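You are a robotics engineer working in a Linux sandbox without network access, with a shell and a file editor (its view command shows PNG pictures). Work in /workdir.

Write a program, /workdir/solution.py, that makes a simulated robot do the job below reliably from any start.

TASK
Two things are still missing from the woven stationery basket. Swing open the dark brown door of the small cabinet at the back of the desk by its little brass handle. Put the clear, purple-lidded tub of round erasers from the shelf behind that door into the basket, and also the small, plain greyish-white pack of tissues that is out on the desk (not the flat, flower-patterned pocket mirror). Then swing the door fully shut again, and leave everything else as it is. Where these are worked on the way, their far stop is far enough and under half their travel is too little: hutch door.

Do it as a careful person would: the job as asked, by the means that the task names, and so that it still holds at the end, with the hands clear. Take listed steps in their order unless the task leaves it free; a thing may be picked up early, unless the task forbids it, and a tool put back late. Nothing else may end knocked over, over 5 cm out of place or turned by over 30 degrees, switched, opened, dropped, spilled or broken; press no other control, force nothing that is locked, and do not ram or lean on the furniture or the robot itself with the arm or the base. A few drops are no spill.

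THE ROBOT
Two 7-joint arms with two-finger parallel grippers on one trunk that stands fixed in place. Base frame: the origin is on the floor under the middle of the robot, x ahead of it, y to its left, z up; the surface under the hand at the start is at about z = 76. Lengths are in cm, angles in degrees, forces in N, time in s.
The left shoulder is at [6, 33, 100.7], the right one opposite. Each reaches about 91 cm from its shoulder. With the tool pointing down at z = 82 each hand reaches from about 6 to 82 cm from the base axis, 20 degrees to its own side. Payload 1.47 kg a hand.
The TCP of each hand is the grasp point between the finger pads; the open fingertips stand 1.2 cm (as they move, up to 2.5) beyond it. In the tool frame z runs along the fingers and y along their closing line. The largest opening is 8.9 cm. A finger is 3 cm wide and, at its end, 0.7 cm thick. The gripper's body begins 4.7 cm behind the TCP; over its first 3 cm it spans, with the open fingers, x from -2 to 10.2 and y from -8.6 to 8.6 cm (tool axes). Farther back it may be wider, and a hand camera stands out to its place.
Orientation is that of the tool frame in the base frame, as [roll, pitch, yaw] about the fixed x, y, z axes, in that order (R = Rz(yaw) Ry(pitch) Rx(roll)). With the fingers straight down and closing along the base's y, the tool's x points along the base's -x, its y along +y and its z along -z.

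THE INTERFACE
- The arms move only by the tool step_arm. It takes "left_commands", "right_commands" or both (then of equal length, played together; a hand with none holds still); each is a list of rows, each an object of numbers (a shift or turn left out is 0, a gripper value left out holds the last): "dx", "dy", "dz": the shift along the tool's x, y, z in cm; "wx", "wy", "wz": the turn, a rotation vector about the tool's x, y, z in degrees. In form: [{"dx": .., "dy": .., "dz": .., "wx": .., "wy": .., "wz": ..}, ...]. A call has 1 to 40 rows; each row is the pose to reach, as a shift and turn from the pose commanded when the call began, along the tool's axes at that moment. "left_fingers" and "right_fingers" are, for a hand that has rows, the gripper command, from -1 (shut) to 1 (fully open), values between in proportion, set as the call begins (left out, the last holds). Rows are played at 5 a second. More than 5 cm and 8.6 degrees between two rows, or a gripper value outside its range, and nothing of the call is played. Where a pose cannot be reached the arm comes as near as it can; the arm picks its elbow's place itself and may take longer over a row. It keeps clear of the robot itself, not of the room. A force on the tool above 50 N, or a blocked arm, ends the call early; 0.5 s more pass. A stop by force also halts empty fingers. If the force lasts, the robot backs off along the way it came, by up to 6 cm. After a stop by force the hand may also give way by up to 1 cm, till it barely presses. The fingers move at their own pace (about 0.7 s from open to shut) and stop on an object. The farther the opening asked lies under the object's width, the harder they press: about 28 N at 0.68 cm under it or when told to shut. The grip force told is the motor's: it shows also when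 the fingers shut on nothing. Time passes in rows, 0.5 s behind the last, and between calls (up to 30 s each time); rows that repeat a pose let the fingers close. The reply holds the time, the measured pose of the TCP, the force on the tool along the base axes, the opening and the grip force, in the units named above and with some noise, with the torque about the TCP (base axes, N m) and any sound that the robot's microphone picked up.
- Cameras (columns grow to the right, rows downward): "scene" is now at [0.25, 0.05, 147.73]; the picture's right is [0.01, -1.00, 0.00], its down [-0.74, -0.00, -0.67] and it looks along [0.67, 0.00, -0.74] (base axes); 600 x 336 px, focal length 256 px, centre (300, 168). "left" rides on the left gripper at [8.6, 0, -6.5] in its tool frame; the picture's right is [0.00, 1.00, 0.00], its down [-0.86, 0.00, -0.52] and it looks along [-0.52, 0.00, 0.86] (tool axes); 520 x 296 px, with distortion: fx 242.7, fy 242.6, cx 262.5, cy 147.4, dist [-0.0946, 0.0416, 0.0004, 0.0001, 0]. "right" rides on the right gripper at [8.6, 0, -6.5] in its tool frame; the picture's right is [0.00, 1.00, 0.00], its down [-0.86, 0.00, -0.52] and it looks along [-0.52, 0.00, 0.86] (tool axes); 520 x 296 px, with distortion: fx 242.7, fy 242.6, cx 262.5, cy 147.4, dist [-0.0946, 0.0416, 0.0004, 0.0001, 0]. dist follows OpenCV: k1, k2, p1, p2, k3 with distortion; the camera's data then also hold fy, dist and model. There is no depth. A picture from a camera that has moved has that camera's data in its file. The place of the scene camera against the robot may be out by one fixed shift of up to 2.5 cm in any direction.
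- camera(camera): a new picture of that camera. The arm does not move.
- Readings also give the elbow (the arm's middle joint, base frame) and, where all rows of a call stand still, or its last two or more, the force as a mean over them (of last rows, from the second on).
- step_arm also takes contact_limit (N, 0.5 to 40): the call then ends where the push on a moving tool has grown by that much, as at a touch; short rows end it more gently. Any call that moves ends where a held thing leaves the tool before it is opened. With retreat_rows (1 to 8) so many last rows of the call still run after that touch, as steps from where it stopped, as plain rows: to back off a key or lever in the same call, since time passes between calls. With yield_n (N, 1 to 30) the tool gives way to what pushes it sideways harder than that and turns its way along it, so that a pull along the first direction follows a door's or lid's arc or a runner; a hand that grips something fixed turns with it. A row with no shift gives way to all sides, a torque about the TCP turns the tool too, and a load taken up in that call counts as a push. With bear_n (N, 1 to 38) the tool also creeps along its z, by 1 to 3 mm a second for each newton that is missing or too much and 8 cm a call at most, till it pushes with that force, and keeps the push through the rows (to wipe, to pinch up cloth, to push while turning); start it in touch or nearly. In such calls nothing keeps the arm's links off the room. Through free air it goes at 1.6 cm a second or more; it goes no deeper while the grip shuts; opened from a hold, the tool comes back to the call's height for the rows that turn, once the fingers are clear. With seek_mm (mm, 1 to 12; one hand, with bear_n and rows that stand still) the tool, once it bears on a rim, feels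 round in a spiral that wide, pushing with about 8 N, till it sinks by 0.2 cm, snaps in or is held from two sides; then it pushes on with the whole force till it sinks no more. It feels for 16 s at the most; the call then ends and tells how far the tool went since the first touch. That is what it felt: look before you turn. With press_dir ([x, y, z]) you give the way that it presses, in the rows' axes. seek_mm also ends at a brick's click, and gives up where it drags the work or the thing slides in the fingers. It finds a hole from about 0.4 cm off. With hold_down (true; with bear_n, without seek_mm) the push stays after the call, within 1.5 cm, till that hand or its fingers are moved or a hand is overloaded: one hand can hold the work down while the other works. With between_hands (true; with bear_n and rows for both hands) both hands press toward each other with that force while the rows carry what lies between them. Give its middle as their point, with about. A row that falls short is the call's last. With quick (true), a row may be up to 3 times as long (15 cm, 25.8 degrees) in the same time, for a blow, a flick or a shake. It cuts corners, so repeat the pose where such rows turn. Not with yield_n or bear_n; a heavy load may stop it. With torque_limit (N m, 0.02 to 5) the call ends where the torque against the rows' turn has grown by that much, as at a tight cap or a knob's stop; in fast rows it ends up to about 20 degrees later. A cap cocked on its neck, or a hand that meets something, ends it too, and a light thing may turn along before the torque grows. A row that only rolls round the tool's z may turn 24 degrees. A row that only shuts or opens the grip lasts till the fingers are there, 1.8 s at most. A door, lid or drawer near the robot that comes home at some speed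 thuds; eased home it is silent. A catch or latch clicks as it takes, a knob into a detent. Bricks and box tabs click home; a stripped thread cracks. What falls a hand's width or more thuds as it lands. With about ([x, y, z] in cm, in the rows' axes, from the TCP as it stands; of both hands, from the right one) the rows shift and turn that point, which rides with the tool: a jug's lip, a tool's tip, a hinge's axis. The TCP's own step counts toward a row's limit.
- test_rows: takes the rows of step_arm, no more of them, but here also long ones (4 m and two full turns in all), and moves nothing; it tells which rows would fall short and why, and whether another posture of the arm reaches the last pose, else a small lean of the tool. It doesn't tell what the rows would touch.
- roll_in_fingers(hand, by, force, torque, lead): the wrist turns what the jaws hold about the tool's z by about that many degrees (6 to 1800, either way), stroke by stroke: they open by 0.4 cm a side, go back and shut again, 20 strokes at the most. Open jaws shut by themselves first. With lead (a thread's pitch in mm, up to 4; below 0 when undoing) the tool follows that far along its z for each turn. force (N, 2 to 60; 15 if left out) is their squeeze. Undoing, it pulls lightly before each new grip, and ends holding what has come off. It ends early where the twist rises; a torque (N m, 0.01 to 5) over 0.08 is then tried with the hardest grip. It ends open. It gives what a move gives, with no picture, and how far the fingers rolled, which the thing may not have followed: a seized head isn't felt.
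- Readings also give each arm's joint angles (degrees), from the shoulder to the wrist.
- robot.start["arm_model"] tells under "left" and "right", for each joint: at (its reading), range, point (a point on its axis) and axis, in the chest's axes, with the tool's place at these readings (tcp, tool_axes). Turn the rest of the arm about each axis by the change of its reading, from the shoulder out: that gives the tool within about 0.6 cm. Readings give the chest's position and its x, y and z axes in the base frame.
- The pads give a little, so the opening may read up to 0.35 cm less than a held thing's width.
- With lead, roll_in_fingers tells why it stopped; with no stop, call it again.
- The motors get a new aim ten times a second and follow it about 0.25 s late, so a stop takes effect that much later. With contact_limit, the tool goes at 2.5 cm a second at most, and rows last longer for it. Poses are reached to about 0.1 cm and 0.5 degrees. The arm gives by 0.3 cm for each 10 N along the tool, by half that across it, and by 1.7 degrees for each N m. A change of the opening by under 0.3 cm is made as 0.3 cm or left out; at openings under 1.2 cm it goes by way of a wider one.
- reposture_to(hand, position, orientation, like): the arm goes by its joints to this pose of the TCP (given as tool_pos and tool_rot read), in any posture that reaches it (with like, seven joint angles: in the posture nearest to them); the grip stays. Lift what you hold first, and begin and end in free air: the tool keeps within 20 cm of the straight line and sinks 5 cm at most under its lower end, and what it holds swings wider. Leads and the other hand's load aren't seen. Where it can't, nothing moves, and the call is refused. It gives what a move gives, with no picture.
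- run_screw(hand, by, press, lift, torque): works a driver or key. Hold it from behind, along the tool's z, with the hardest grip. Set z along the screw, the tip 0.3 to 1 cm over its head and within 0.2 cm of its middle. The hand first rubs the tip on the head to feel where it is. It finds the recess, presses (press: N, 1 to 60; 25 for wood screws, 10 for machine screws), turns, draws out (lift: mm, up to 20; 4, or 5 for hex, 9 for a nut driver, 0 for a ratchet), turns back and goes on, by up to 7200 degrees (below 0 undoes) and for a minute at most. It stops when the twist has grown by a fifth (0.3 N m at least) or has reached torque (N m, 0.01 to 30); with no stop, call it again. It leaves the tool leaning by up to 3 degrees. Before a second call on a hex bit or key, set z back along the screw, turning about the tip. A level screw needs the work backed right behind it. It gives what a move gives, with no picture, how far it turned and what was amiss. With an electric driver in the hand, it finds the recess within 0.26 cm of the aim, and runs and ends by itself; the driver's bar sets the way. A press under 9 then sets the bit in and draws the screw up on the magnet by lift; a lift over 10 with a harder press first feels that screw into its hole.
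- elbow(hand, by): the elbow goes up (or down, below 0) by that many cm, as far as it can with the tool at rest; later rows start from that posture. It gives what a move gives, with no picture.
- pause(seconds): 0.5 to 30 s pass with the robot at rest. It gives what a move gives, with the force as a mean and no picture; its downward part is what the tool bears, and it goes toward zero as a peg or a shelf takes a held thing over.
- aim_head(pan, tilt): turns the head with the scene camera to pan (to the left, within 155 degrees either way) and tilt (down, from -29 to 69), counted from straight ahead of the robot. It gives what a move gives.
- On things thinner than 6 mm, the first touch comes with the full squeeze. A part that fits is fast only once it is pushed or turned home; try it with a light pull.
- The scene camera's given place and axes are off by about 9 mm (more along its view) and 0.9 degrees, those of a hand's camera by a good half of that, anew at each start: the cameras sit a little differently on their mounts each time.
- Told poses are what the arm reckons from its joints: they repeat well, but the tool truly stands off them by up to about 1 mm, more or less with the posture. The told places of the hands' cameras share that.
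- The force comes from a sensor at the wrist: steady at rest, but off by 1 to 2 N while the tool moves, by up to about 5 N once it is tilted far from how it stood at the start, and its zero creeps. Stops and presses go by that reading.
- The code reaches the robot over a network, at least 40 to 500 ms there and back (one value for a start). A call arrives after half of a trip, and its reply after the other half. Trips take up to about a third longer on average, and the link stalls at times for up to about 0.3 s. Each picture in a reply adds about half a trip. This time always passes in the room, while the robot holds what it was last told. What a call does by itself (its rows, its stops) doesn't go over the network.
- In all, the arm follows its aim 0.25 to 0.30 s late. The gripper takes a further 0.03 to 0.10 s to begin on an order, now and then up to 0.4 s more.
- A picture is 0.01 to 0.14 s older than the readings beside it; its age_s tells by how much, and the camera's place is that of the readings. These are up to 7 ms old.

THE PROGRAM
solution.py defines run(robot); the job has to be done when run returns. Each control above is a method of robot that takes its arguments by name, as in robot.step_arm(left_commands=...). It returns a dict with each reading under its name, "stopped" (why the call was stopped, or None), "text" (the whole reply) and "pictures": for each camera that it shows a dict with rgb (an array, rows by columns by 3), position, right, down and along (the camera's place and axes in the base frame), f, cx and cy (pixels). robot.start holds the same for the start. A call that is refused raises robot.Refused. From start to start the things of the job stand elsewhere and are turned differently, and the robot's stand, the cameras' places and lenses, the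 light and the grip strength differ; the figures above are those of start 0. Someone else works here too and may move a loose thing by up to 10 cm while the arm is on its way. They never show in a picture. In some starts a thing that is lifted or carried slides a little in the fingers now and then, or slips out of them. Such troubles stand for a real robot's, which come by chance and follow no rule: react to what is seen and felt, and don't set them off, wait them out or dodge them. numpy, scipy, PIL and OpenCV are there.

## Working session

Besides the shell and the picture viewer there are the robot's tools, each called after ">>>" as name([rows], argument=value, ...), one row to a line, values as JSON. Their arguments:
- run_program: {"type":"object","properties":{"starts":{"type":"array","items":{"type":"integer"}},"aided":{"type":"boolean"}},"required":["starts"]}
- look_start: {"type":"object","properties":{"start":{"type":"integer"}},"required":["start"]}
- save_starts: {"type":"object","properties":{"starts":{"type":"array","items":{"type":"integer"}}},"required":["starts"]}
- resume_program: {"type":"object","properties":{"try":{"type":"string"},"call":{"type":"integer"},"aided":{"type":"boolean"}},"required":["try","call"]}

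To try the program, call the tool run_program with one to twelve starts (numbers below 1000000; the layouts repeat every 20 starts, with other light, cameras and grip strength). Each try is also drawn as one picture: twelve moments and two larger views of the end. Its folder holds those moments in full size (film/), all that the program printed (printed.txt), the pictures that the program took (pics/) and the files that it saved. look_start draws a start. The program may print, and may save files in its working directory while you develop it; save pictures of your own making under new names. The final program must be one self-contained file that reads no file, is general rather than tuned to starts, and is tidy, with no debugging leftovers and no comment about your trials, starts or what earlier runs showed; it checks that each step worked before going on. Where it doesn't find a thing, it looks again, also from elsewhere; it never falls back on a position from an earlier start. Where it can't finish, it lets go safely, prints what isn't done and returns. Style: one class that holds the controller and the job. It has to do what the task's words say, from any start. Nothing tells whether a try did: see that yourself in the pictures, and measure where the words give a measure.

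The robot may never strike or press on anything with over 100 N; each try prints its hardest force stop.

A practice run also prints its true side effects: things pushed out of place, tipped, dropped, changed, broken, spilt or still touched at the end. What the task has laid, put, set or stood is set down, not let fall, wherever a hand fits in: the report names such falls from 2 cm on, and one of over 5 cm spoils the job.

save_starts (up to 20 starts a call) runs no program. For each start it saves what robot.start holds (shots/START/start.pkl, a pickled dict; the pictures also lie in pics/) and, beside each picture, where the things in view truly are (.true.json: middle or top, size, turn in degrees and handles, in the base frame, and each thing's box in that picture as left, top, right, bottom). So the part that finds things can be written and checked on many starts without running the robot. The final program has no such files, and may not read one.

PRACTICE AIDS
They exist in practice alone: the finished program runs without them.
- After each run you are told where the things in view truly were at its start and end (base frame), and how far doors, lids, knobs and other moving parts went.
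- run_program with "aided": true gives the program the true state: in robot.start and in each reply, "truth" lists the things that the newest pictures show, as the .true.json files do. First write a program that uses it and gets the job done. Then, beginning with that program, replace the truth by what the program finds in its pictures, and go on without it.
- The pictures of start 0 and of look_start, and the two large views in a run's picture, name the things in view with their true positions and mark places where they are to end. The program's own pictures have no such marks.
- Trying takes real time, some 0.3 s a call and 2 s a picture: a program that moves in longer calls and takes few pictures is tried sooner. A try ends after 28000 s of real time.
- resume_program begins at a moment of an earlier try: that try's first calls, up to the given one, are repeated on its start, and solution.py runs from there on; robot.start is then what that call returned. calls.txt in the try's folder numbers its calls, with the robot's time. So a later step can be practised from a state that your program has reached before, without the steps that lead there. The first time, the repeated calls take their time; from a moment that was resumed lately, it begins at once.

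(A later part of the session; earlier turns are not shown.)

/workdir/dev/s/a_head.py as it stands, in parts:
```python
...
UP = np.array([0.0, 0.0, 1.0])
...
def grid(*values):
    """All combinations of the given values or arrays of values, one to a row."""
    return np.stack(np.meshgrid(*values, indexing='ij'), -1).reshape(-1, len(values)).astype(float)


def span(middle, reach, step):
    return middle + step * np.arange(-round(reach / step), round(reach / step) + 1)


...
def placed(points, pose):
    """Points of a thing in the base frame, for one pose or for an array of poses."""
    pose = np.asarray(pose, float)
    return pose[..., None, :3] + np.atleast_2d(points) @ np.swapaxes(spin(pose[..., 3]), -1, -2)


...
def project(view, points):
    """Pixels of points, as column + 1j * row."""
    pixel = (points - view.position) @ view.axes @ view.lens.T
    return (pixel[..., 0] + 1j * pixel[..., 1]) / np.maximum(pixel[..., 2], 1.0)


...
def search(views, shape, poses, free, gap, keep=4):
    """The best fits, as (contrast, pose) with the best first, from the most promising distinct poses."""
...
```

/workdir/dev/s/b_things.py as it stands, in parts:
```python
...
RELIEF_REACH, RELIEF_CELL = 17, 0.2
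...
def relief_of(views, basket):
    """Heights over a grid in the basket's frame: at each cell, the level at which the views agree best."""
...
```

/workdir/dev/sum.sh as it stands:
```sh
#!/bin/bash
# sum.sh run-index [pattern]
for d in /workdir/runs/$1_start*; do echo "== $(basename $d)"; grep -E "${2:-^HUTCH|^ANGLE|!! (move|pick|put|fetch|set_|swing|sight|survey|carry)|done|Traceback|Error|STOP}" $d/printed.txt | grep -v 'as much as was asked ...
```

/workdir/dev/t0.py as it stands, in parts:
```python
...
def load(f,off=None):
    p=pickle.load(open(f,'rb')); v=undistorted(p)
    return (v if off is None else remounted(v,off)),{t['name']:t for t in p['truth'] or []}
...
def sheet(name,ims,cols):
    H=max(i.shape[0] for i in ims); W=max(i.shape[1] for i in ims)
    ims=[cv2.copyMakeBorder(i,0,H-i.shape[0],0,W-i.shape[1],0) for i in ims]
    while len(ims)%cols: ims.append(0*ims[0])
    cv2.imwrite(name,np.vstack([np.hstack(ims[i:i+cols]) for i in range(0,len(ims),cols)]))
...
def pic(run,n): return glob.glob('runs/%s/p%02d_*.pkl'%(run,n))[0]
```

```bash
cd /workdir; sed -n 381,710p dev/s/c_job.py; cat dev/w.py
```

```text
            self.exits[hand] = [(position - 6 * axes[:, 2], axes), *self.door_way()[1::-1]]
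        self.move(hand, self.exits[hand][:2], step=2.5)
        del self.exits[hand][:2]

    def follow_arc(self, hand, goal, rest):
        """Leads the handle round the hinge, giving way across the arc; a door that shuts is pressed home."""
        angle, aim = self.door_angle, self.handle_grip(self.door_angle)
        stops = [stop for stop in range(7, 90, 13) if min(angle, goal) + 2 < stop < max(angle, goal) - 2]
        stops = sorted([*stops, goal], reverse=goal < angle) + ([] if goal else list(-np.arange(0.5, 7, 0.5)))
        lever, give, clicked = direction(self.handle) + self.hutch[3], np.zeros(3), False
        for stop in stops:
            if not 0.3 < self.state[hand + '_grip_width'] < 1.6:
                raise RuntimeError('the handle is not in the fingers')
            push = (self.force(hand) - rest) @ spin(lever - angle)
            if stop < 0 and -push[1] > (5 if clicked else 32):
                break
            give += 0.014 * push * (1, 0, 1)
            pace = 0.5 if max(angle, stop) <= 7 else 4
            poses = []
            for between in np.linspace(angle, stop, int(np.ceil(abs(stop - angle) / pace)) + 1)[1:]:
                position, axes = self.handle_grip(between)
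                poses.append((position + spin(lever - between) @ give, axes))
            stopped = self.play(hand, aim, poses)
            angle, aim, clicked = stop, poses[-1], clicked or 'click' in self.state['text']
            position, axes = self.pose(hand)
            self.door_angle = max(wrap(lever - direction(position + 0.8 * axes[:, 2] - self.hutch[:3])), 0)
            if stopped or self.door_angle - max(angle, 0) > 6 or angle - self.door_angle > 6:
                raise RuntimeError(f'the door does not follow ({stopped})')

    # ------------------------------------------------------------ the shelf

    def spot_on_shelf(self, view):
        poses = grid(np.arange(3, 20, 0.8), np.arange(2.5 - DOOR_WIDTH, -2, 0.8), [SHELF + TUB.stances[0].height], [0])
        poses[:, :3] = placed(poses[:, :3], self.hutch)
        score, lid = search([view], LID, poses, (0, 1), 0.7, 2)[0]
        return [lid] if score > 0.65 else []

    def shelf_way(self, lid, yaw, pitch):
        """Poses from before the open door to a grip on the side of the tub."""
        axes, ahead = tool(yaw, pitch), heading(yaw)
        grip = lid[:3] - 3.1 * UP - 1.2 * ahead
        far = grip - 18 * ahead + 8 * UP
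        door_edge = -DOOR_WIDTH * np.cos(np.radians(self.door_angle))
        stage = placed((-31, min(local(far, self.hutch)[1], door_edge - 15), 11), self.hutch)[0]
        return [(position, axes) for position in (stage, far, grip - 9 * ahead + 1.2 * UP, grip - 5 * ahead, grip)]

    def plan_shelf(self, hand, lid, joints=None):
        """The room left on the best way to the tub, with its yaw and pitch; from joints, if the arm is before it."""
        chain, plans = self.chains[hand], [(-np.inf, 0, 25)]
        for pitch, yaw in itertools.product((15, 20, 25, 30), range(-40, 41, 5)):
            way = self.shelf_way(lid, yaw, pitch)[joints is not None:]
            clearance = self.gripper_clearance(interpolate(way, 2, 8), SHELF_OPENING)
            start = posture(chain, *way[0]) if joints is None else joints
            path = rehearse(chain, start, way) if start is not None and clearance > -1 else None
            if path is not None:
                merit = min(clearance, self.arm_clearance(hand, path) - 0.5, 3 * slack(chain, path) - 1.5, 2)
                plans.append((merit - 0.02 * abs(pitch - 25) - 0.005 * abs(yaw), yaw, pitch))
        return max(plans)

    def sight_on_shelf(self, hand, near):
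        poses = near + grid(span(0, 5, 0.7), span(0, 5, 0.7), [0], [0])
        score, lid = search([self.look(hand)], LID, poses, (0, 1, 2), 0.6, 2)[0]
        if score < 0.6 or abs(lid[2] - near[2]) > 1.5:
            raise RuntimeError('the tub is no longer where it was seen')
        return np.r_[lid[:2], near[2:]]

    def fetch_from_shelf(self, lid):
        """Takes the tub from the side and stands it on the desk, where a hand can take it from above."""
        hand = self.door_hand
        way = self.shelf_way(lid, *self.plan_shelf(hand, lid - (1.5, 0, 0, 0))[1:])
        self.travel(hand, *way[0], opening=SHELF_OPENING)
        self.exits[hand] = way[:1]
        self.move(hand, way[1:2], step=3)
        self.call('elbow', hand=hand, by=20)
        planned = lid = self.sight_on_shelf(hand, lid)
        room, *approach = self.plan_shelf(hand, lid, self.joints(hand))
        if room < -1.2:
            raise RuntimeError('there is no room to reach the tub on its shelf')
        for step in (2, 3):
            way = self.shelf_way(lid, *approach)
            self.exits[hand] = way[step - 1::-1]
            self.move(hand, way[step - 1:step + 1], step=3)
            lid = self.sight_on_shelf(hand, lid)
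            if apart(lid, planned) > 1.5:
                raise RuntimeError('the tub has been moved')
        way = self.shelf_way(lid, *approach)
        self.exits[hand] = way[2::-1]
        self.move(hand, [way[3]])
        if self.move(hand, [way[4]], step=0.5, touch=5):
            raise RuntimeError('the hand met something on the shelf')
        self.grip(hand, TUB.stances[0]._replace(hang=4.5, tight=4.0))
        self.move(hand, [(way[4][0] + 1.2 * UP, way[4][1])], step=0.6)
        self.move(hand, way[2:0:-1], step=2)
        del self.exits[hand][:2]
        self.set_on_desk(hand)

    # ------------------------------------------------------------ the desk

    def plan_set_down(self, hand):
        """A way for the load to a free place on the desk in easy reach of the right hand; it keeps its tilt."""
        chain, start = self.chains[hand], self.pose(hand)
        places = grid(span(38, 8, 4), span(-15, 45, 5), [DESK + self.loads[hand].hang])
        reach = apart(places, self.shoulder('right'))
        places = places[(free_room(self.overview, places) > 7) & (reach > 28) & (reach < 60)]
        options = sorted(itertools.product(places, range(-90, 91, 15)),
                         key=lambda option: apart(option[0], start[0]) + 0.15 * abs(option[1]))
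        for before, ease in (([], 1.3), (self.exits[hand], 1.3), ([], 0.7)):
            for place, turn in options:
                axes = spin(turn) @ start[1]
                way = [*before, (np.append(place[:2], HOVER - 3), axes), (place + 2 * UP, axes)]
                if self.gripper_clearance(interpolate([start, *way], 4, 15), SHELF_OPENING) < 2.5:
                    continue
                path = rehearse(chain, self.joints(hand), way)
                if (path is not None and slack(chain, path) > ease and self.arm_clearance(hand, path) > 2
                        and self.in_reach(hand, way)):
                    return way[:-1], (place, axes)
        raise RuntimeError('there is no free place on the desk in reach')

    def in_reach(self, hand, way):
        reply = self.robot.test_rows(**{hand + '_commands': rows(self.pose(hand), way)})
        return 'fall short' not in reply['text']

    def set_on_desk(self, hand):
        way, end = self.plan_set_down(hand)
        self.exits[hand] = []
        self.move(hand, way, step=3.5)
        if not self.set_down(hand, *end):
            raise RuntimeError('the load does not come to rest on the desk')

    def spot_on_desk(self, thing, view):
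        """The poses at which something like the thing is seen standing on the desk, the best first."""
        stance = thing.stances[0]
        poses = grid(span(46, 30, 1), span(self.basket[1] + 10, 60, 1), [DESK + stance.height], stance.yaws[::2])
        poses = poses[apart(poses, self.basket) > RIM_RADIUS]
        fits = search([view], stance.shape, poses, (0, 1, 3)[:min(len(stance.yaws) + 1, 3)], 0.8, 6)
        return [pose for score, pose in fits if score > 0.8 and looks_like(thing, view, pose)]

    def sight_on_desk(self, hand, thing, near):
        """The stance and pose of the thing in a new picture of the hand, or None."""
        view, fits = self.look(hand), []
        for stance in thing.stances:
            poses = grid(span(near[0], 7, 0.9), span(near[1], 7, 0.9), [DESK + stance.height], stance.yaws)
            score, pose = search([view], stance.shape, poses, (0, 1, 3)[:min(len(stance.yaws) + 1, 3)], 0.7, 3)[0]
            if score > 0.6 and looks_like(thing, view, pose):
                fits.append((score, stance, pose))
        return max(fits, key=lambda fit: fit[0])[1:] if fits else None

    def downward(self, hand, position, yaws, opening, room):
        """Straight-down tool axes at one of the yaws (the earlier the better) that reach position with room."""
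        chain, options = self.chains[hand], []
        for rank, yaw in enumerate(yaws):
            axes = tool(yaw, 90)
            clearance = self.gripper_clearance([(position + height * UP, axes) for height in range(0, 18, 2)], opening)
            if clearance < room:
                continue
            ends = [posture(chain, np.append(position[:2], z), axes) for z in (position[2], HOVER)]
            if all(joints is not None for joints in ends) and self.arm_clearance(hand, ends) > room:
                options.append((min(clearance, 1) + min(slack(chain, ends), 1) - 0.03 * rank, yaw))
        return tool(max(options)[1], 90) if options else None

    def grasp(self, hand, stance, pose):
        """The tool's pose for taking a thing from above, or None if this hand can't."""
        position = np.append(pose[:2], DESK + stance.hang)
        ahead = direction(position - self.shoulder(hand))
        yaws = pose[3] + np.arange(0, 360, 180 if len(stance.yaws) > 1 else 30)
        yaws = sorted(yaws, key=lambda yaw: abs(wrap(yaw - ahead)))
        axes = self.downward(hand, position, yaws, stance.wide + 2.6, -0.8)
        return None if axes is None else (position, axes)

    def pick(self, thing, pose):
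        """Takes the thing off the desk from above; returns the hand that has it, or None if it isn't there."""
        stance, height = thing.stances[0], HOVER
        hand = next((hand for hand in ('right', 'left') if self.grasp(hand, stance, pose)), None)
        if hand is None:
            return None
        if hand not in self.mounts:
            self.calibrate(hand)
        for _ in range(6):
            position, axes = self.grasp(hand, stance, pose) or (None, None)
            if position is None:
                return None
            above = np.append(position[:2], HOVER), axes
            if np.linalg.norm(turn_between(self.pose(hand)[1], axes)) > 20 or not self.exits[hand]:
                self.withdraw(hand)
                self.travel(hand, *above, opening=8.9)
            self.exits[hand] = [above]
            self.move(hand, [(np.append(position[:2], height), axes)], step=3)
            stance, pose = self.sight_on_desk(hand, thing, pose) or (None, None)
            if pose is None:
                return None
            twist = wrap(2 * (pose[3] - direction(axes[:, 0]))) / 2 if len(stance.yaws) > 1 else 0
            if height < HOVER and apart(pose, position) < 1.5 and abs(twist) < 15:
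                break
            height = DESK + max(stance.height, 5) + 5.5
        else:
            raise RuntimeError(f'the {thing.name} does not stay in its place')
        position, axes = np.append(pose[:2], DESK + stance.hang), spin(twist) @ axes
        self.move(hand, [(np.append(position[:2], DESK + stance.height + 3.5), axes)], opening=stance.wide + 2.6)
        if self.move(hand, [(position, axes)], step=0.5, touch=5):
            raise RuntimeError(f'the fingers landed on something by the {thing.name}')
        self.grip(hand, stance)
        self.exits[hand] = [(position + CARRY * UP, axes)]
        self.move(hand, [(position + 2 * UP, axes)], step=1)
        self.withdraw(hand)
        return hand

    # ------------------------------------------------------------ the basket

    def basket_pose(self, hand):
        """The tool's pose for setting its load down in the basket, or None if this hand can't."""
        load = self.loads[hand]
        turns = (180, 0, 170, -10, 190, 10) if len(load.yaws) > 1 else range(180, 540, 30)
        places = placed(resting_places(self.relief, load), self.basket)
        radius = apart(load.shape.points, (0, 0)).max()
        places = places[self.gaps(places * (1, 1, 0) + (DESK + 6) * UP) > radius + 0.3]
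        for _ in range(15):
            if not len(places):
                break
            position = places[0] + load.hang * UP
            axes = self.downward(hand, position, np.add(turns, self.basket[3]), load.wide + 1.1, 0.3)
            if axes is not None:
                return position, axes
            places = places[apart(places, position) > 1.5]
        return None

    def put_in_basket(self, hand):
        load = self.loads[hand]
        height = DESK + CARRY + load.hang
        for _ in range(6):
            position, axes = self.basket_pose(hand) or (None, None)
            if position is None:
                raise RuntimeError(f'the {hand} hand does not reach into the basket')
            self.travel(hand, np.append(position[:2], height), axes)
            spot, yaw = local(position, self.basket), self.basket[3]
            if not self.follow_basket(self.look(hand)):
                height = min(height + 6, HOVER + 8)
            elif apart(placed(spot, self.basket)[0], position) < 1.5 and abs(self.basket[3] - yaw) < 6:
                position = placed(spot, self.basket)[0]
                self.move(hand, [(np.append(position[:2], DESK + CARRY + load.hang), axes)])
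                rests = self.set_down(hand, position, axes)
                self.stowed.append(spot + (load.height - load.hang) * UP)
                if rests:
                    return
        raise RuntimeError('no place in the basket takes the load')

    # ------------------------------------------------------------ the whole

    def carry(self, thing, pose):
        """Takes the thing a stage further: 'moved' on the desk or 'delivered'; None if it isn't at pose."""
        if pose[2] > self.hutch[2] + SHELF:
            self.fetch_from_shelf(pose)
            return 'moved'
        hand = self.pick(thing, pose)
        if hand is None:
            for hand in SIDE:
                self.park(hand)
            return None
        if hand == 'left' and self.basket_pose(hand) is None:
            self.set_on_desk(hand)
            return 'moved'
        self.put_in_basket(hand)
        return 'delivered'

    def whereabouts(self, thing, news, thorough):
        """Places where the thing may be, the likeliest first; it looks elsewhere only when these run out."""
        yield from self.sightings(thing, self.overview)
        on_desk = news[(apart(news, self.basket) > RIM_RADIUS) & (abs(news[:, 0] - 52) < 36)]
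        for place in sorted(on_desk, key=lambda place: apart(place, self.last_held))[:4]:
            yield np.r_[place[:2], DESK, 0]
        if not thorough:
            return
        for pan, tilt in ((30, 50), (-30, 50), (0, 62), (0, 28)):
            yield from self.sightings(thing, self.look_out(pan, tilt))
        if thing is TUB and self.door_angle > 60:
            middle = np.append(placed((5, -DOOR_WIDTH / 2, SHELF + 7), self.hutch), 0)
            self.travel(self.door_hand, *self.shelf_way(middle, 0, 15)[0])
            yield from self.spot_on_shelf(self.look(self.door_hand))

    def sightings(self, thing, view):
        on_shelf = self.spot_on_shelf(view) if thing is TUB and self.door_angle > 60 else []
        return on_shelf or self.spot_on_desk(thing, view)

    def stow(self, thing):
        """Gets the thing into the basket from wherever it is, and tells whether it is there."""
        before, outcome, self.last_held = self.look_out(), None, None
        for attempt in range(10):
            try:
                self.overview = self.look_out() if attempt else before
                self.standing = [pose[:3] for pose in self.spot_on_desk(PACK, self.overview)[:1] if thing is not PACK]
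                news, arrived = np.empty((0, 3)), outcome == 'delivered'
                if self.last_held is not None and not arrived:
                    news = changes(before, self.overview)
                    arrived = (apart([*news, self.last_held], self.basket) < FLOOR_RADIUS).any()
                outcome, tried = None, []
                for pose in self.whereabouts(thing, news, not arrived):
                    if all(apart(pose, place) > 3 for place in tried):
                        outcome = self.carry(thing, pose)
                        if outcome:
                            break
                        tried.append(pose)
                else:
                    return arrived
            except self.failures as trouble:
                print(f'{thing.name.capitalize()}: {trouble}.')
                self.recover()
        return False

    def run(self):
        left_to_do = ['open the door', f'stow the {TUB.name}', f'stow the {PACK.name}', 'shut the door']
        try:
            self.survey()
            if self.set_door(self.open_angle()):
                left_to_do.remove('open the door')
            for thing in (TUB, PACK):
                if self.stow(thing):
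                    left_to_do.remove(f'stow the {thing.name}')
            if self.set_door(0):
                left_to_do.remove('shut the door')
            self.recover()
        except self.failures as trouble:
            print(f'Giving up: {trouble}.')
        print('Not done: ' + ', '.join(left_to_do) + '.' if left_to_do else 'All done.')


def run(robot):
    BasketJob(robot).run()


import pickle, time, traceback, sys
np.set_printoptions(suppress=True, precision=1, linewidth=200)
_depth = [0]
def _fmt(x):
    if isinstance(x, View): return 'view'
    if isinstance(x, Thing): return x.name
    if isinstance(x, Stance): return 'stance%.1f' % x.height
    if isinstance(x, np.ndarray):
        if x.shape == (3, 3):
            e = Rotation.from_matrix(x); z = x[:, 2]
            return 'down%.0f' % direction(x[:, 0]) if z[2] < -.98 else 'R(%.0f,%.0f)' % (direction(z), -np.degrees(np.arcsin(z[2])))
        return str(np.round(x, 2 if x.size < 5 else 1).tolist()) if x.size < 10 else 'arr'
    if isinstance(x, (tuple, list)): return '(' + ','.join(_fmt(v) for v in x[:5]) + ')'
    if isinstance(x, float): return '%.2f' % x
    return str(x)
_search = search
def search(views, shape, poses, free, gap, keep=4):
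    t = time.process_time(); r = _search(views, shape, poses, free, gap, keep)
    print('  ' * _depth[0] + ' ~search', len(poses), _fmt(r[:3]), '%.1fs' % (time.process_time() - t)); return r
_mo = mount_offset
def mount_offset(views):
    r = _mo(views); print('  ' * _depth[0] + ' ~mount', np.round(r[0], 2).tolist(), r[1]); return r
_ch = changes
def changes(a, b):
    r = _ch(a, b); print('  ' * _depth[0] + ' ~changes', np.round(r[:8, :2]).tolist()); return r
_ll = purpleness
def purpleness(v, p):
    r = _ll(v, p); print('  ' * _depth[0] + ' ~purple %.2f' % r); return r
class Dev(BasketJob):
    n = 0; calls = 0; last_truth = {}
    def call(self, control, **a):
        r = super().call(control, **a); self.calls += 1
        pad = '  ' * _depth[0]
        if control == 'camera':
            self.n += 1; p = dict(r['pictures'][a['camera']]); p['truth'] = r.get('truth'); p['mount'] = self.mounts.get(a['camera']); p['shift'] = self.head_shift.copy()
            pickle.dump(p, open('p%02d_%s.pkl' % (self.n, a['camera']), 'wb'))
            print(pad + ' #pic', self.n, a['camera'], ' '.join('%s%s/%s' % (t['name'].split()[-1], np.round(t['centre'], 1).tolist(), round(t.get('now', t.get('yaw', 0)) or 0, 1)) for t in r.get('truth') or [] if t['name'] in ('hutch door','eraser tub','woven basket','mini tissue pack')))
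        elif control == 'elbow':
            print(pad + ' >elbow', np.round(r[a['hand'] + '_joint angles']).astype(int).tolist(), r['stopped'] or '')
        elif control == 'step_arm':
            h = 'left' if 'left_commands' in a else 'right'; txt = r['text']
            heard = txt[txt.index('heard'):][:60].split('\n')[0] if 'heard' in txt else ''
            print(pad + ' >%.0fs' % r['clock'], h[0], len(a[h + '_commands']), np.array(r[h + '_tool_pos']), 'q', np.round(r[h + '_joint angles']).astype(int).tolist(), 'F', np.round(r[h + '_force']).astype(int).tolist(), 'w%.2f/%.0f' % (r[h + '_grip_width'], r[h + '_gripper_force']), ('STOP ' + r['stopped'][:110]) if r['stopped'] else '', heard)
        return r
def _wrap(name):
    f = getattr(BasketJob, name)
    static = isinstance(BasketJob.__dict__[name], staticmethod)
    def g(self, *a, **k):
        print('  ' * _depth[0] + name + _fmt(a)); _depth[0] += 1
        try:
            r = f(*a, **k) if static else f(self, *a, **k)
        except Exception as e:
            print('  ' * _depth[0] + '!! ' + name, repr(e)[:200]); raise
        finally:
            _depth[0] -= 1
        if r is not None: print('  ' * _depth[0] + '= ' + name, _fmt(r))
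        if name == 'measure_hutch': print('HUTCH', _fmt(self.hutch), _fmt(self.handle), 'shift', _fmt(self.head_shift))
        if name in ('map_basket', 'follow_basket'): print('BASKET', _fmt(self.basket), len(self.marks[0]))
        if name in ('sight_door', 'follow_arc'): print('ANGLE %.1f' % self.door_angle)
        return r
    setattr(Dev, name, g)
for _n in 'survey spot_hutch spot_basket calibrate map_basket follow_basket measure_hutch sight_door set_door swing_door follow_arc spot_on_shelf plan_shelf fetch_from_shelf plan_set_down set_on_desk set_down spot_on_desk sight_on_desk pick put_in_basket carry stow recover lower_in_place basket_pose sight_on_shelf'.split():
    if _n in BasketJob.__dict__: _wrap(_n)
def run(robot):
    try: Dev(robot).run()
    except Exception: traceback.print_exc(file=sys.stdout)
    print(' ' * 3000)
```

```bash
cd /workdir; dev/sum.sh 019 '^HUTCH|^ANGLE|^(Door|Eraser|Tissue|Giving)|done|Traceback|STOP'; ls runs/019_start21
```

```text
== 019_start21
HUTCH [88.91, 24.72, 107.12, 0.0] [-2.8, -21.0, -0.11] shift [2.7, 0.5, -2.55]
96.3 98.4 98.2 1.9 -1.0 
All done.
== 019_start22
HUTCH [89.01, 24.87, 107.06, 0.0] [-2.8, -20.85, -0.07] shift [-0.23, 0.35, 0.58]
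96.4 0.8 -0.9 
All done.
== 019_start26
HUTCH [88.91, 34.86, 107.07, 0.0] [-2.8, -21.0, 0.09] shift [0.14, -0.32, -0.73]
96.2 101.1 99.6 2.1 0.0 
All done.
== 019_start27
HUTCH [88.91, 34.97, 107.18, 0.0] [-2.8, -21.75, -0.12] shift [0.09, 1.59, -0.64]
96.0 0.6 -0.9 
All done.
== 019_start28
HUTCH [88.84, 34.92, 107.3, 0.0] [-2.8, -21.03, -0.32] shift [-0.1, -1.07, -4.2]
96.2 1.4 -1.8 
All done.
== 019_start34
HUTCH [88.73, 39.89, 107.15, 0.0] [-2.8, -21.02, -0.28] shift [1.3, -1.21, -1.85]
96.2 101.2 98.6 2.2 -1.2 
All done.
== 019_start36
HUTCH [88.89, 4.72, 107.13, 0.0] [-2.8, -21.32, -0.24] shift [0.85, 1.28, -2.85]
84.7 86.8 
>172s r 5 [ 34.3 -46.2  95. ] q [-36, -31, 10, 148, 5, 63, 0] F [0, 0, 0] w4.32/0 STOP stopped in row 5 (right hand): the held thing left the tool; the commanded p
Eraser tub: the right hand lost what it held.
86.7 2.4 -0.4 
All done.
== 019_start38
HUTCH [88.93, 39.7, 107.11, 0.0] [-2.8, -21.23, -0.17] shift [-0.34, -0.23, -0.55]
96.9 0.5 -0.4 
All done.
calls.txt
film
film.png
p01_scene.pkl
p02_right.pkl
p03_right.pkl
p04_right.pkl
p05_right.pkl
p06_right.pkl
p07_left.pkl
p08_left.pkl
p09_left.pkl
p10_left.pkl
p11_left.pkl
p12_left.pkl
p13_left.pkl
p14_left.pkl
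p15_left.pkl
p16_left.pkl
p17_scene.pkl
p18_left.pkl
p19_left.pkl
p20_left.pkl
p21_scene.pkl
p22_right.pkl
p23_right.pkl
p24_right.pkl
p25_scene.pkl
p26_scene.pkl
p27_right.pkl
p28_right.pkl
p29_right.pkl
p30_scene.pkl
p31_left.pkl
p32_left.pkl
pics
printed.txt
solution.py
```

```bash
cd /workdir; grep -n '' runs/019_start36/printed.txt | sed -n '/fetch_from_shelf/,$p' | cut -c1-200 | head -150
```

```text
85:    fetch_from_shelf([95.07, -16.6, 101.03, 0.0])
86:      plan_shelf(right,[93.57, -16.6, 101.03, 0.0])
87:      = plan_shelf (1.09,-15,25)
88:       >98s r 18 [ 46.8 -43.6 117.2] q [-42, -32, 32, 120, -14, 65, -16] F [1, 0, 2] w5.64/0  
89:       >elbow [-3, -25, 4, 118, -33, 72, -2] 
90:       >104s r 19 [ 57.8 -11.7 118. ] q [-4, -14, 34, 119, -62, 40, 85] F [0, -2, 5] w5.64/0  
91:       >elbow [-4, -14, 34, 119, -62, 40, 85] 
92:       >108s r 8 [ 76.5 -11.5 105.9] q [-1, 28, 32, 90, -94, 44, 99] F [0, -3, 4] w5.64/0  
93:       >elbow [15, 25, 10, 90, -86, 37, 100] 
94:      sight_on_shelf(right,[95.07, -16.6, 101.03, 0.0])
95:         #pic 13 right door[75.3, 3.3, 104.5]/86.3 tub[94.0, -16.2, 97.0]/-90.0 basket[68.3, -40.6, 80.9]/-90.0 pack[34.7, -18.7, 79.7]/-128.0
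96:         ~search 225 ((0.98,[93.78, -16.26, 101.22, 0.0]),(0.98,[93.77, -16.25, 101.23, 0.0])) 0.1s
97:      = sight_on_shelf [93.78, -16.26, 101.03, 0.0]
98:      plan_shelf(right,[93.78, -16.26, 101.03, 0.0],[15.0, 25.3, 10.0, 90.2, -86.0, 37.1, 99.5])
99:      = plan_shelf (1.38,-15,25)
100:       >111s r 5 [ 83.9 -13.6  99.1] q [13, 42, 8, 74, -89, 33, 99] F [0, -2, 4] w5.64/0  
101:      sight_on_shelf(right,[93.78, -16.26, 101.03, 0.0])
102:         #pic 14 right door[75.3, 3.3, 104.5]/86.3 tub[94.0, -16.2, 97.0]/-90.0 basket[68.3, -40.6, 80.9]/-90.0 pack[34.7, -18.7, 79.7]/-128.0
103:         ~search 225 ((0.98,[94.0, -16.34, 101.03, 0.0]),(0.37,[89.95, -15.79, 101.46, 0.0])) 0.0s
104:      = sight_on_shelf [94.0, -16.34, 101.03, 0.0]
105:       >113s r 3 [ 88.1 -14.8  98. ] q [12, 52, 8, 60, -85, 32, 92] F [0, -2, 5] w5.64/0  
106:      sight_on_shelf(right,[94.0, -16.34, 101.03, 0.0])
107:         #pic 15 right door[75.3, 3.3, 104.5]/86.3 tub[94.0, -16.2, 97.0]/-90.0 basket[68.3, -40.6, 80.9]/-90.0 pack[34.7, -18.7, 79.7]/-128.0
108:         ~search 225 ((0.93,[93.98, -16.34, 100.94, 0.0]),(0.63,[92.56, -16.01, 101.93, 0.0])) 0.0s
109:      = sight_on_shelf [93.98, -16.34, 101.03, 0.0]
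110:       >114s r 1 [ 88.1 -14.7  98. ] q [12, 52, 8, 60, -86, 32, 93] F [0, -2, 5] w5.64/0  
111:       >116s r 10 [ 92.7 -16.   97.9] q [10, 69, 14, 34, -76, 34, 73] F [0, -2, 5] w5.64/0  
112:       >118s r 1 [ 92.8 -16.   97.9] q [11, 70, 14, 33, -75, 34, 73] F [0, -2, 4] w4.47/14  
113:       >119s r 3 [ 92.8 -16.   99.1] q [11, 70, 14, 31, -74, 35, 71] F [0, -2, 4] w4.47/14  
114:       >122s r 11 [ 75.5 -11.4 105.9] q [18, 23, 7, 93, -86, 37, 101] F [0, -2, 4] w4.47/14  
115:      set_on_desk(right)
116:        plan_set_down(right)
117:        = plan_set_down ((([34.0, -45.0, 97.0],R(-75,25))),([34.0, -45.0, 80.5],R(-75,25)))
118:         >127s r 16 [ 34.  -45.1  96.8] q [15, -38, 4, 167, -66, 75, 127] F [0, 1, 3] w4.47/13  
119:        set_down(right,[34.0, -45.0, 80.5],R(-75,25))
120:           >132s r 9 [ 34.1 -45.   84. ] q [11, -5, 6, 166, -79, 67, 159] F [0, 1, 3] w4.47/14  
121:           >138s r 37 [ 34.  -45.   80.5] q [10, 5, 6, 163, -84, 67, 167] F [0, 1, 3] w4.47/13 STOP stopped in row 23 (right hand): the force on the tool changed by as much as was asked; the comma
122:           >139s r 1 [ 34.  -45.   80.5] q [10, 5, 6, 163, -84, 67, 167] F [0, 1, 3] w6.12/0  
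123:           >140s r 6 [ 34. -45.  87.] q [11, -15, 6, 168, -76, 67, 150] F [0, 1, 3] w6.12/0  
124:           >142s r 6 [ 34. -45. 100.] q [14, -42, 6, 165, -64, 77, 121] F [1, 1, 3] w6.12/0  
125:        = set_down True
126:  = carry moved
127:   >147s r 22 [ 28.5 -48.3 105.7] q [21, -42, -17, 140, -42, 100, 28] F [0, 2, 0] w8.88/0  
128:   >153s r 24 [ 28.  -45.9 115.6] q [45, -58, -32, 116, -29, 114, -46] F [0, 0, 0] w8.88/0  
129:   >elbow [-14, -40, -9, 119, -6, 101, -82] 
130:   >elbow [-14, -40, -9, 119, -6, 101, -82] 
131:   #pic 16 scene door[75.3, 3.3, 104.5]/86.3 tub[34.3, -46.2, 79.6]/-151.0 basket[68.3, -40.6, 80.9]/-90.0 pack[34.7, -18.7, 79.7]/-128.0
132:  spot_on_desk(tissue pack,view)
133:     ~search 19419 ((0.95,[35.36, -18.02, 83.5, 142.35]),(0.95,[35.36, -18.02, 83.5, -37.66]),(0.75,[51.93, 6.54, 83.5, 0.17])) 0.7s
134:     ~purple -0.02
135:     ~purple -0.02
136:  = spot_on_desk ([35.36, -18.02, 83.5, 142.35],[35.36, -18.02, 83.5, -37.66])
137:   ~changes [[18.0, -40.0], [36.0, -48.0], [133.0, -23.0], [35.0, -42.0]]
138:  spot_on_shelf(view)
139:     ~search 638 ((0.27,[104.29, -19.46, 101.03, 0.0]),(0.26,[102.64, -15.83, 101.03, 0.0])) 0.0s
140:  = spot_on_shelf ()
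141:  spot_on_desk(eraser tub,view)
142:     ~search 6473 ((0.92,[34.75, -45.57, 83.6, 0.0]),(0.72,[72.47, 5.33, 83.6, 0.0]),(0.68,[50.8, -21.05, 83.6, 0.0])) 0.2s
143:     ~purple 0.13
144:  = spot_on_desk ([34.75, -45.57, 83.6, 0.0])
145:  carry(eraser tub,[34.75, -45.57, 83.6, 0.0])
146:    pick(eraser tub,[34.75, -45.57, 83.6, 0.0])
147:       >161s r 18 [ 34.8 -45.6 100.1] q [-36, -33, 10, 141, 6, 72, 1] F [0, 0, 0] w8.88/0  
148:       >162s r 1 [ 34.8 -45.5  99.9] q [-36, -33, 10, 141, 6, 71, 1] F [0, 0, 0] w8.88/0  
149:      sight_on_desk(right,eraser tub,[34.75, -45.57, 83.6, 0.0])
150:         #pic 17 right door[75.3, 3.3, 104.5]/86.3 tub[34.3, -46.2, 79.6]/-151.0 basket[68.3, -40.6, 80.9]/-90.0 pack[34.7, -18.7, 79.7]/-128.0
151:         ~search 289 ((0.90,[34.26, -46.23, 83.6, 0.0]),(0.21,[28.75, -43.55, 83.6, 0.0]),(0.20,[38.1, -50.9, 83.6, 0.0])) 0.0s
152:         ~purple 0.11
153:         ~search 3468 ((0.51,[32.37, -46.51, 80.8, 41.48]),(0.51,[31.86, -44.25, 80.8, 299.72]),(0.46,[33.11, -44.17, 80.8, 222.84])) 0.2s
154:      = sight_on_desk (stance7.6,[34.26, -46.23, 83.6, 0.0])
155:       >163s r 4 [ 34.2 -46.2  89.1] q [-35, -26, 10, 154, 6, 51, 0] F [0, 0, 0] w8.88/0  
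156:      sight_on_desk(right,eraser tub,[34.26, -46.23, 83.6, 0.0])
157:         #pic 18 right door[75.3, 3.3, 104.5]/86.3 tub[34.3, -46.2, 79.6]/-151.0 basket[68.3, -40.6, 80.9]/-90.0 pack[34.7, -18.7, 79.7]/-128.0
158:         ~search 289 ((0.79,[34.22, -46.21, 83.6, 0.0]),(0.26,[31.48, -45.91, 83.6, 0.0]),(0.17,[31.52, -39.34, 83.6, 0.0])) 0.1s
159:         ~purple 0.12
160:         ~search 3468 ((0.46,[33.23, -45.43, 80.8, 167.14]),(0.37,[30.46, -44.12, 80.8, 44.21]),(0.36,[30.61, -43.74, 80.8, 249.72])) 0.2s
161:      = sight_on_desk (stance7.6,[34.22, -46.21, 83.6, 0.0])
162:       >165s r 1 [ 34.2 -46.3  87.1] q [-35, -23, 10, 156, 6, 47, 1] F [0, 1, 1] w7.59/0  
163:       >167s r 10 [ 34.2 -46.2  82.2] q [-35, -15, 11, 160, 5, 35, 1] F [0, 0, 0] w7.59/0  
164:       >169s r 1 [ 34.2 -46.2  82.2] q [-35, -16, 11, 160, 5, 35, 1] F [0, 0, 0] w4.95/17  
165:       >170s r 3 [ 34.2 -46.2  84.2] q [-35, -19, 11, 158, 5, 40, 1] F [0, 0, 0] w4.95/16  
166:       >172s r 5 [ 34.3 -46.2  95. ] q [-36, -31, 10, 148, 5, 63, 0] F [0, 0, 0] w4.32/0 STOP stopped in row 5 (right hand): the held thing left the tool; the commanded pose is now the measured on
167:      !! pick RuntimeError('the right hand lost what it held')
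168:    !! carry RuntimeError('the right hand lost what it held')
169:Eraser tub: the right hand lost what it held.
170:  recover()
171:     >173s r 1 [ 34.2 -46.2  95. ] q [-36, -31, 10, 148, 5, 63, 0] F [0, 0, 0] w4.32/0  
172:     >177s r 19 [ 28.  -46.2 115.7] q [-15, -40, -9, 119, -5, 100, -83] F [0, 0, 0] w8.88/0  
173:     >elbow [-15, -40, -9, 119, -5, 100, -83] 
174:   #pic 19 scene door[75.3, 3.3, 104.5]/86.3 tub[33.5, -46.7, 79.6]/-162.0 basket[68.3, -40.6, 80.9]/-90.0 pack[34.7, -18.7, 79.7]/-128.0
175:  spot_on_desk(tissue pack,view)
176:     ~search 19419 ((0.94,[35.39, -18.01, 83.5, 141.18]),(0.74,[51.93, 6.53, 83.5, 0.25]),(0.71,[61.43, 6.38, 83.5, 0.09])) 0.7s
177:     ~purple -0.01
178:  = spot_on_desk ([35.39, -18.01, 83.5, 141.18])
179:   ~changes [[18.0, -40.0], [36.0, -49.0], [132.0, -23.0], [33.0, -42.0], [97.0, -111.0], [69.0, -102.0], [53.0, -92.0], [92.0, -118.0]]
180:  spot_on_shelf(view)
181:     ~search 638 ((0.28,[107.95, -20.45, 101.03, 0.0]),(0.25,[104.95, -14.52, 101.03, 0.0])) 0.0s
182:  = spot_on_shelf ()
183:  spot_on_desk(eraser tub,view)
184:     ~search 6473 ((0.93,[33.85, -46.03, 83.6, 0.0]),(0.72,[72.47, 5.34, 83.6, 0.0]),(0.67,[50.57, -20.84, 83.6, 0.0])) 0.2s
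185:     ~purple 0.13
186:  = spot_on_desk ([33.85, -46.03, 83.6, 0.0])
187:  carry(eraser tub,[33.85, -46.03, 83.6, 0.0])
188:    pick(eraser tub,[33.85, -46.03, 83.6, 0.0])
189:       >184s r 18 [ 33.8 -46.   99.9] q [-37, -34, 10, 142, 5, 72, 0] F [0, 0, 0] w8.88/0  
190:       >184s r 1 [ 33.9 -46.  100. ] q [-37, -34, 10, 142, 6, 72, 0] F [0, 0, 0] w8.88/0  
191:      sight_on_desk(right,eraser tub,[33.85, -46.03, 83.6, 0.0])
192:         #pic 20 right door[75.3, 3.3, 104.5]/86.3 tub[33.5, -46.7, 79.6]/-162.0 basket[68.3, -40.6, 80.9]/-90.0 pack[34.7, -18.7, 79.7]/-128.0
193:         ~search 289 ((0.90,[33.46, -46.8, 83.6, 0.0]),(0.22,[37.64, -51.52, 83.6, 0.0]),(0.21,[28.53, -41.87, 83.6, 0.0])) 0.0s
194:         ~purple 0.12
195:         ~search 3468 ((0.47,[31.58, -47.11, 80.8, 38.36]),(0.47,[30.52, -45.25, 80.8, 319.87]),(0.46,[33.11, -45.44, 80.8, 228.37])) 0.2s
196:      = sight_on_desk (stance7.6,[33.46, -46.8, 83.6, 0.0])
197:       >186s r 4 [ 33.4 -46.8  89.2] q [-36, -27, 10, 155, 6, 52, -1] F [0, 0, 1] w8.88/0  
198:      sight_on_desk(right,eraser tub,[33.46, -46.8, 83.6, 0.0])
199:         #pic 21 right door[75.3, 3.3, 104.5]/86.3 tub[33.5, -46.7, 79.6]/-162.0 basket[68.3, -40.6, 80.9]/-90.0 pack[34.7, -18.7, 79.7]/-128.0
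200:         ~search 289 ((0.78,[33.41, -46.78, 83.6, 0.0]),(0.25,[25.5, -51.67, 83.6, 0.0]),(0.25,[31.19, -46.86, 83.6, 0.0])) 0.1s
201:         ~purple 0.12
202:         ~search 3468 ((0.47,[32.42, -46.11, 80.8, 162.87]),(0.38,[29.49, -44.53, 80.8, 27.48]),(0.37,[29.3, -44.5, 80.8, 345.12])) 0.2s
203:      = sight_on_desk (stance7.6,[33.41, -46.78, 83.6, 0.0])
204:       >188s r 1 [ 33.3 -46.8  87. ] q [-36, -24, 10, 157, 6, 47, -1] F [-1, 0, 0] w7.59/0  
205:       >190s r 10 [ 33.5 -46.8  82.2] q [-36, -16, 11, 160, 5, 35, 0] F [0, 0, 0] w7.59/0  
206:       >192s r 1 [ 33.5 -46.8  82.2] q [-36, -16, 11, 160, 5, 36, 0] F [0, 0, 0] w4.92/16  
207:       >193s r 2 [ 33.4 -46.8  84.2] q [-36, -20, 10, 160, 6, 40, -1] F [0, 0, -1] w4.92/16  
208:       >195s r 5 [ 33.4 -46.7  94.9] q [-37, -32, 10, 149, 5, 63, -1] F [1, 0, -1] w4.95/16  
209:    = pick right
210:    put_in_basket(right)
211:      basket_pose(right)
212:      = basket_pose ([62.09, -52.62, 83.15],down-120)
213:       >200s r 21 [ 62.1 -52.6  95.2] q [-34, 26, 18, 87, -8, 69, 106] F [0, 0, 0] w4.95/16  
214:       #pic 22 right door[75.3, 3.3, 104.5]/86.3 tub[62.2, -52.4, 89.4]/105.0 basket[68.3, -40.6, 80.9]/-90.0 pack[34.7, -18.7, 79.7]/-128.0
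215:      follow_basket(view)
216:      = follow_basket True
217:BASKET [68.59, -41.85, 76.0, -0.3] 972
218:       >201s r 1 [ 61.9 -52.6  94.9] q [-34, 26, 18, 87, -8, 69, 106] F [0, 0, -2] w4.95/16  
219:      set_down(right,[61.93, -52.61, 83.15],down-120)
220:         >205s r 6 [ 62.  -52.6  86.6] q [-32, 30, 16, 94, -9, 57, 106] F [0, 0, 0] w4.95/16  
221:         >207s r 37 [ 62.  -52.5  86.3] q [-32, 30, 16, 94, -9, 56, 106] F [0, 0, 0] w4.95/16 STOP stopped in row 6 (right hand): the force on the tool changed by as much as was asked; the command
222:         >208s r 1 [ 62.  -52.7  86.2] q [-32, 30, 16, 94, -9, 56, 106] F [0, 0, 0] w6.09/0  
223:         >210s r 6 [ 61.9 -52.6  92.7] q [-32, 26, 16, 90, -7, 65, 105] F [0, 0, -1] w6.09/0  
224:         >211s r 3 [ 62.  -52.5 100.1] q [-31, 24, 15, 80, -7, 76, 105] F [0, 0, 0] w6.09/0  
225:      = set_down True
226:  = carry delivered
227:   >215s r 20 [ 45.5 -51.3 112.2] q [-39, -7, 15, 99, -2, 89, 6] F [0, 0, 0] w8.88/0  
228:   >220s r 20 [ 28.  -46.  115.6] q [-27, -39, -2, 119, -1, 100, -89] F [0, 0, 1] w8.88/0  
229:   >elbow [-27, -39, -2, 119, -1, 100, -89] 
230:   #pic 23 scene door[75.3, 3.3, 104.5]/86.3 tub[62.1, -52.4, 80.5]/105.0 basket[68.3, -40.6, 80.9]/-90.0 pack[34.7, -18.7, 79.7]/-128.0
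231:  spot_on_desk(tissue pack,view)
232:     ~search 19401 ((0.93,[35.4, -18.02, 83.5, 141.15]),(0.74,[51.93, 6.54, 83.5, 0.05]),(0.71,[61.44, 6.38, 83.5, 0.28])) 0.7s
233:     ~purple 0.01
234:  = spot_on_desk ([35.4, -18.02, 83.5, 141.15])
```

View /workdir/runs/019_start36/film.png

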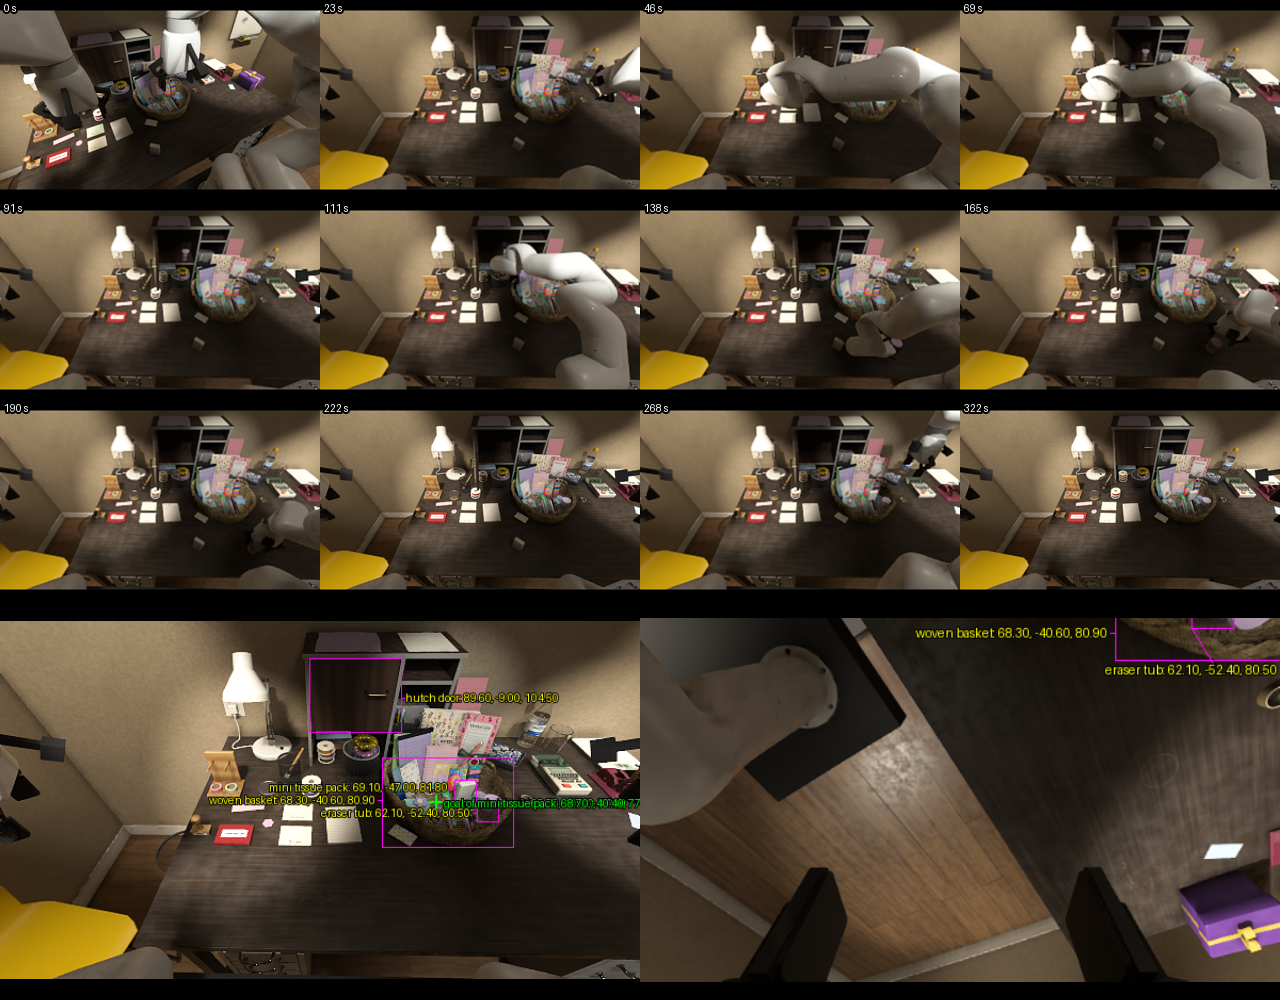

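```bash
cd /workdir; cat dev/t0.py; cat dev/ed.py; grep -h '= basket_pose\|^BASKET' runs/019_start*/printed.txt | head -60
```

```text
import sys,glob,pickle,time
np_=__import__('numpy'); np_.set_printoptions(suppress=True,precision=2,linewidth=170)
exec(open('dev/sol.py').read())
def load(f,off=None):
    p=pickle.load(open(f,'rb')); v=undistorted(p)
    return (v if off is None else remounted(v,off)),{t['name']:t for t in p['truth'] or []}
def draw(v,items,scale=1,gain=1):
    im=cv2.resize(np.clip((np.exp(v.image)-10)*gain,0,255).astype(np.uint8),None,fx=scale,fy=scale,interpolation=cv2.INTER_CUBIC)[...,::-1].copy()
    for sh,pose in items:
        for z in outlines(v,sh,np.array(pose,float)[None])[0][0]: cv2.circle(im,(int((z.real+.5)*scale),int((z.imag+.5)*scale)),1,(0,255,0),-1)
    return im
def sheet(name,ims,cols):
    H=max(i.shape[0] for i in ims); W=max(i.shape[1] for i in ims)
    ims=[cv2.copyMakeBorder(i,0,H-i.shape[0],0,W-i.shape[1],0) for i in ims]
    while len(ims)%cols: ims.append(0*ims[0])
    cv2.imwrite(name,np.vstack([np.hstack(ims[i:i+cols]) for i in range(0,len(ims),cols)]))
def ld(f):
    p=pickle.load(open(f,'rb')); v=undistorted(p)
    if p.get('mount') is not None: v=remounted(v,p['mount'])
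    if 'scene' in f: v=v._replace(position=v.position+p['shift'])
    return v,{t['name']:t for t in p['truth'] or []}
def pic(run,n): return glob.glob('runs/%s/p%02d_*.pkl'%(run,n))[0]
import re
def sub(f,a,b,n=1):
    s=open('dev/s/'+f).read(); assert s.count(a)>=1,(f,a); assert n!=1 or s.count(a)==1,('many',a); open('dev/s/'+f,'w').write(s.replace(a,b))
def meth(name,new,f='c_job.py'):
    s=open('dev/s/'+f).read()
    m=re.search(r'^( *)(@staticmethod\n *)?def %s\(.*?(?=^\1(def |@|# ---)|^(def |class |# ---|[A-Z_]+ = )|\Z)'%name,s,re.S|re.M); assert m,name
    tail=re.search(r'\n*$',m.group(0)).group(0)
    open('dev/s/'+f,'w').write(s[:m.start()]+(new.strip('\n')+tail if new.strip() else '')+s[m.end():])
BASKET [68.23, -21.1, 76.0, 0.0] 1118
      = basket_pose ([61.63, -32.7, 83.36],down-120)
BASKET [68.27, -21.09, 76.0, -0.28] 1118
      = basket_pose ([54.86, -22.63, 83.36],down10)
BASKET [68.53, -20.98, 76.0, 0.31] 1118
BASKET [68.03, -20.68, 76.0, 0.0] 969
      = basket_pose ([61.83, -32.28, 83.1],down-120)
BASKET [67.95, -20.67, 76.0, -0.19] 969
      = basket_pose ([54.54, -22.23, 83.0],down10)
BASKET [68.17, -20.68, 76.0, -0.34] 969
BASKET [68.42, -11.11, 76.0, 0.0] 1095
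      = basket_pose ([61.62, -22.31, 83.1],down-120)
BASKET [68.39, -11.11, 76.0, -0.15] 1095
      = basket_pose ([54.99, -12.67, 83.1],down10)
BASKET [68.52, -11.08, 76.0, -0.16] 1095
BASKET [68.17, -10.69, 76.0, 0.0] 1026
      = basket_pose ([62.17, -22.29, 83.1],down-120)
BASKET [68.13, -10.72, 76.0, 0.03] 1026
      = basket_pose ([54.93, -12.73, 83.2],down10)
BASKET [68.4, -10.58, 76.0, 0.07] 1026
BASKET [68.62, -11.28, 76.0, 0.0] 975
      = basket_pose ([62.02, -21.88, 83.2],down-120)
BASKET [68.67, -11.24, 76.0, -0.02] 975
      = basket_pose ([55.27, -12.83, 83.3],down10)
BASKET [68.83, -11.44, 76.0, -0.15] 975
BASKET [68.5, -5.72, 76.0, 0.0] 754
      = basket_pose ([61.9, -17.72, 83.1],down-120)
BASKET [68.42, -5.68, 76.0, -0.07] 754
      = basket_pose ([68.61, -13.48, 83.62],down180)
BASKET [68.34, -5.65, 76.0, 0.03] 754
BASKET [68.69, -41.82, 76.0, 0.0] 972
      = basket_pose ([62.09, -52.62, 83.15],down-120)
BASKET [68.59, -41.85, 76.0, -0.3] 972
      = basket_pose ([68.96, -47.45, 83.7],down-170)
BASKET [68.63, -41.83, 76.0, -0.31] 972
BASKET [68.38, -5.83, 76.0, 0.0] 1032
      = basket_pose ([62.18, -17.43, 83.1],down-120)
BASKET [68.26, -5.86, 76.0, 0.13] 1032
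      = basket_pose ([54.87, -7.89, 83.2],down-170)
BASKET [68.39, -5.81, 76.0, 0.45] 1032
```

```bash
cd /workdir; cat > dev/t5.py <<'EOF'
exec(open('dev/t0.py').read())
import re
ims=[];store={}
for run in sorted(glob.glob('runs/019_start*'))[:8]:
    run=run.split('/')[1]
    txt=open('runs/%s/printed.txt'%run).read()
    b=np.array(eval(re.search(r'BASKET (\[.*?\])',txt).group(1)))
    m=np.array(eval(re.search(r'~mount (\[.*?\])',txt).group(1)))
    views=[]
    for n in range(2,7):
        f=pic(run,n)
        if 'right' in f: views.append(load(f,m)[0])
    t=time.time(); rel=relief_of(views,b); store[run]=(rel,b)
    side=span(0,RELIEF_REACH,RELIEF_CELL)
    if len(ims)<1:
        floor=placed(grid(side,side,[0]),b).reshape(len(side),-1,3); px=project(views[0],floor+2*UP).astype(np.complex64)
        im=cv2.remap(np.exp(views[0].image)-10,px.real.copy(),px.imag.copy(),cv2.INTER_LINEAR)
        ims.append(cv2.resize(np.clip(im*1.5,0,255).astype(np.uint8)[::-1,::-1,::-1],None,fx=2.5,fy=2.5))
    ims.append(cv2.resize(cv2.applyColorMap(np.clip(rel*50,0,255).astype(np.uint8),cv2.COLORMAP_TURBO)[::-1,::-1],None,fx=2.5,fy=2.5,interpolation=0))
pickle.dump(store,open('dev/reliefs.pkl','wb'))
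sheet('dev/o.png',ims,3)
EOF
python3 dev/t5.py
```

```text
(no output)
```

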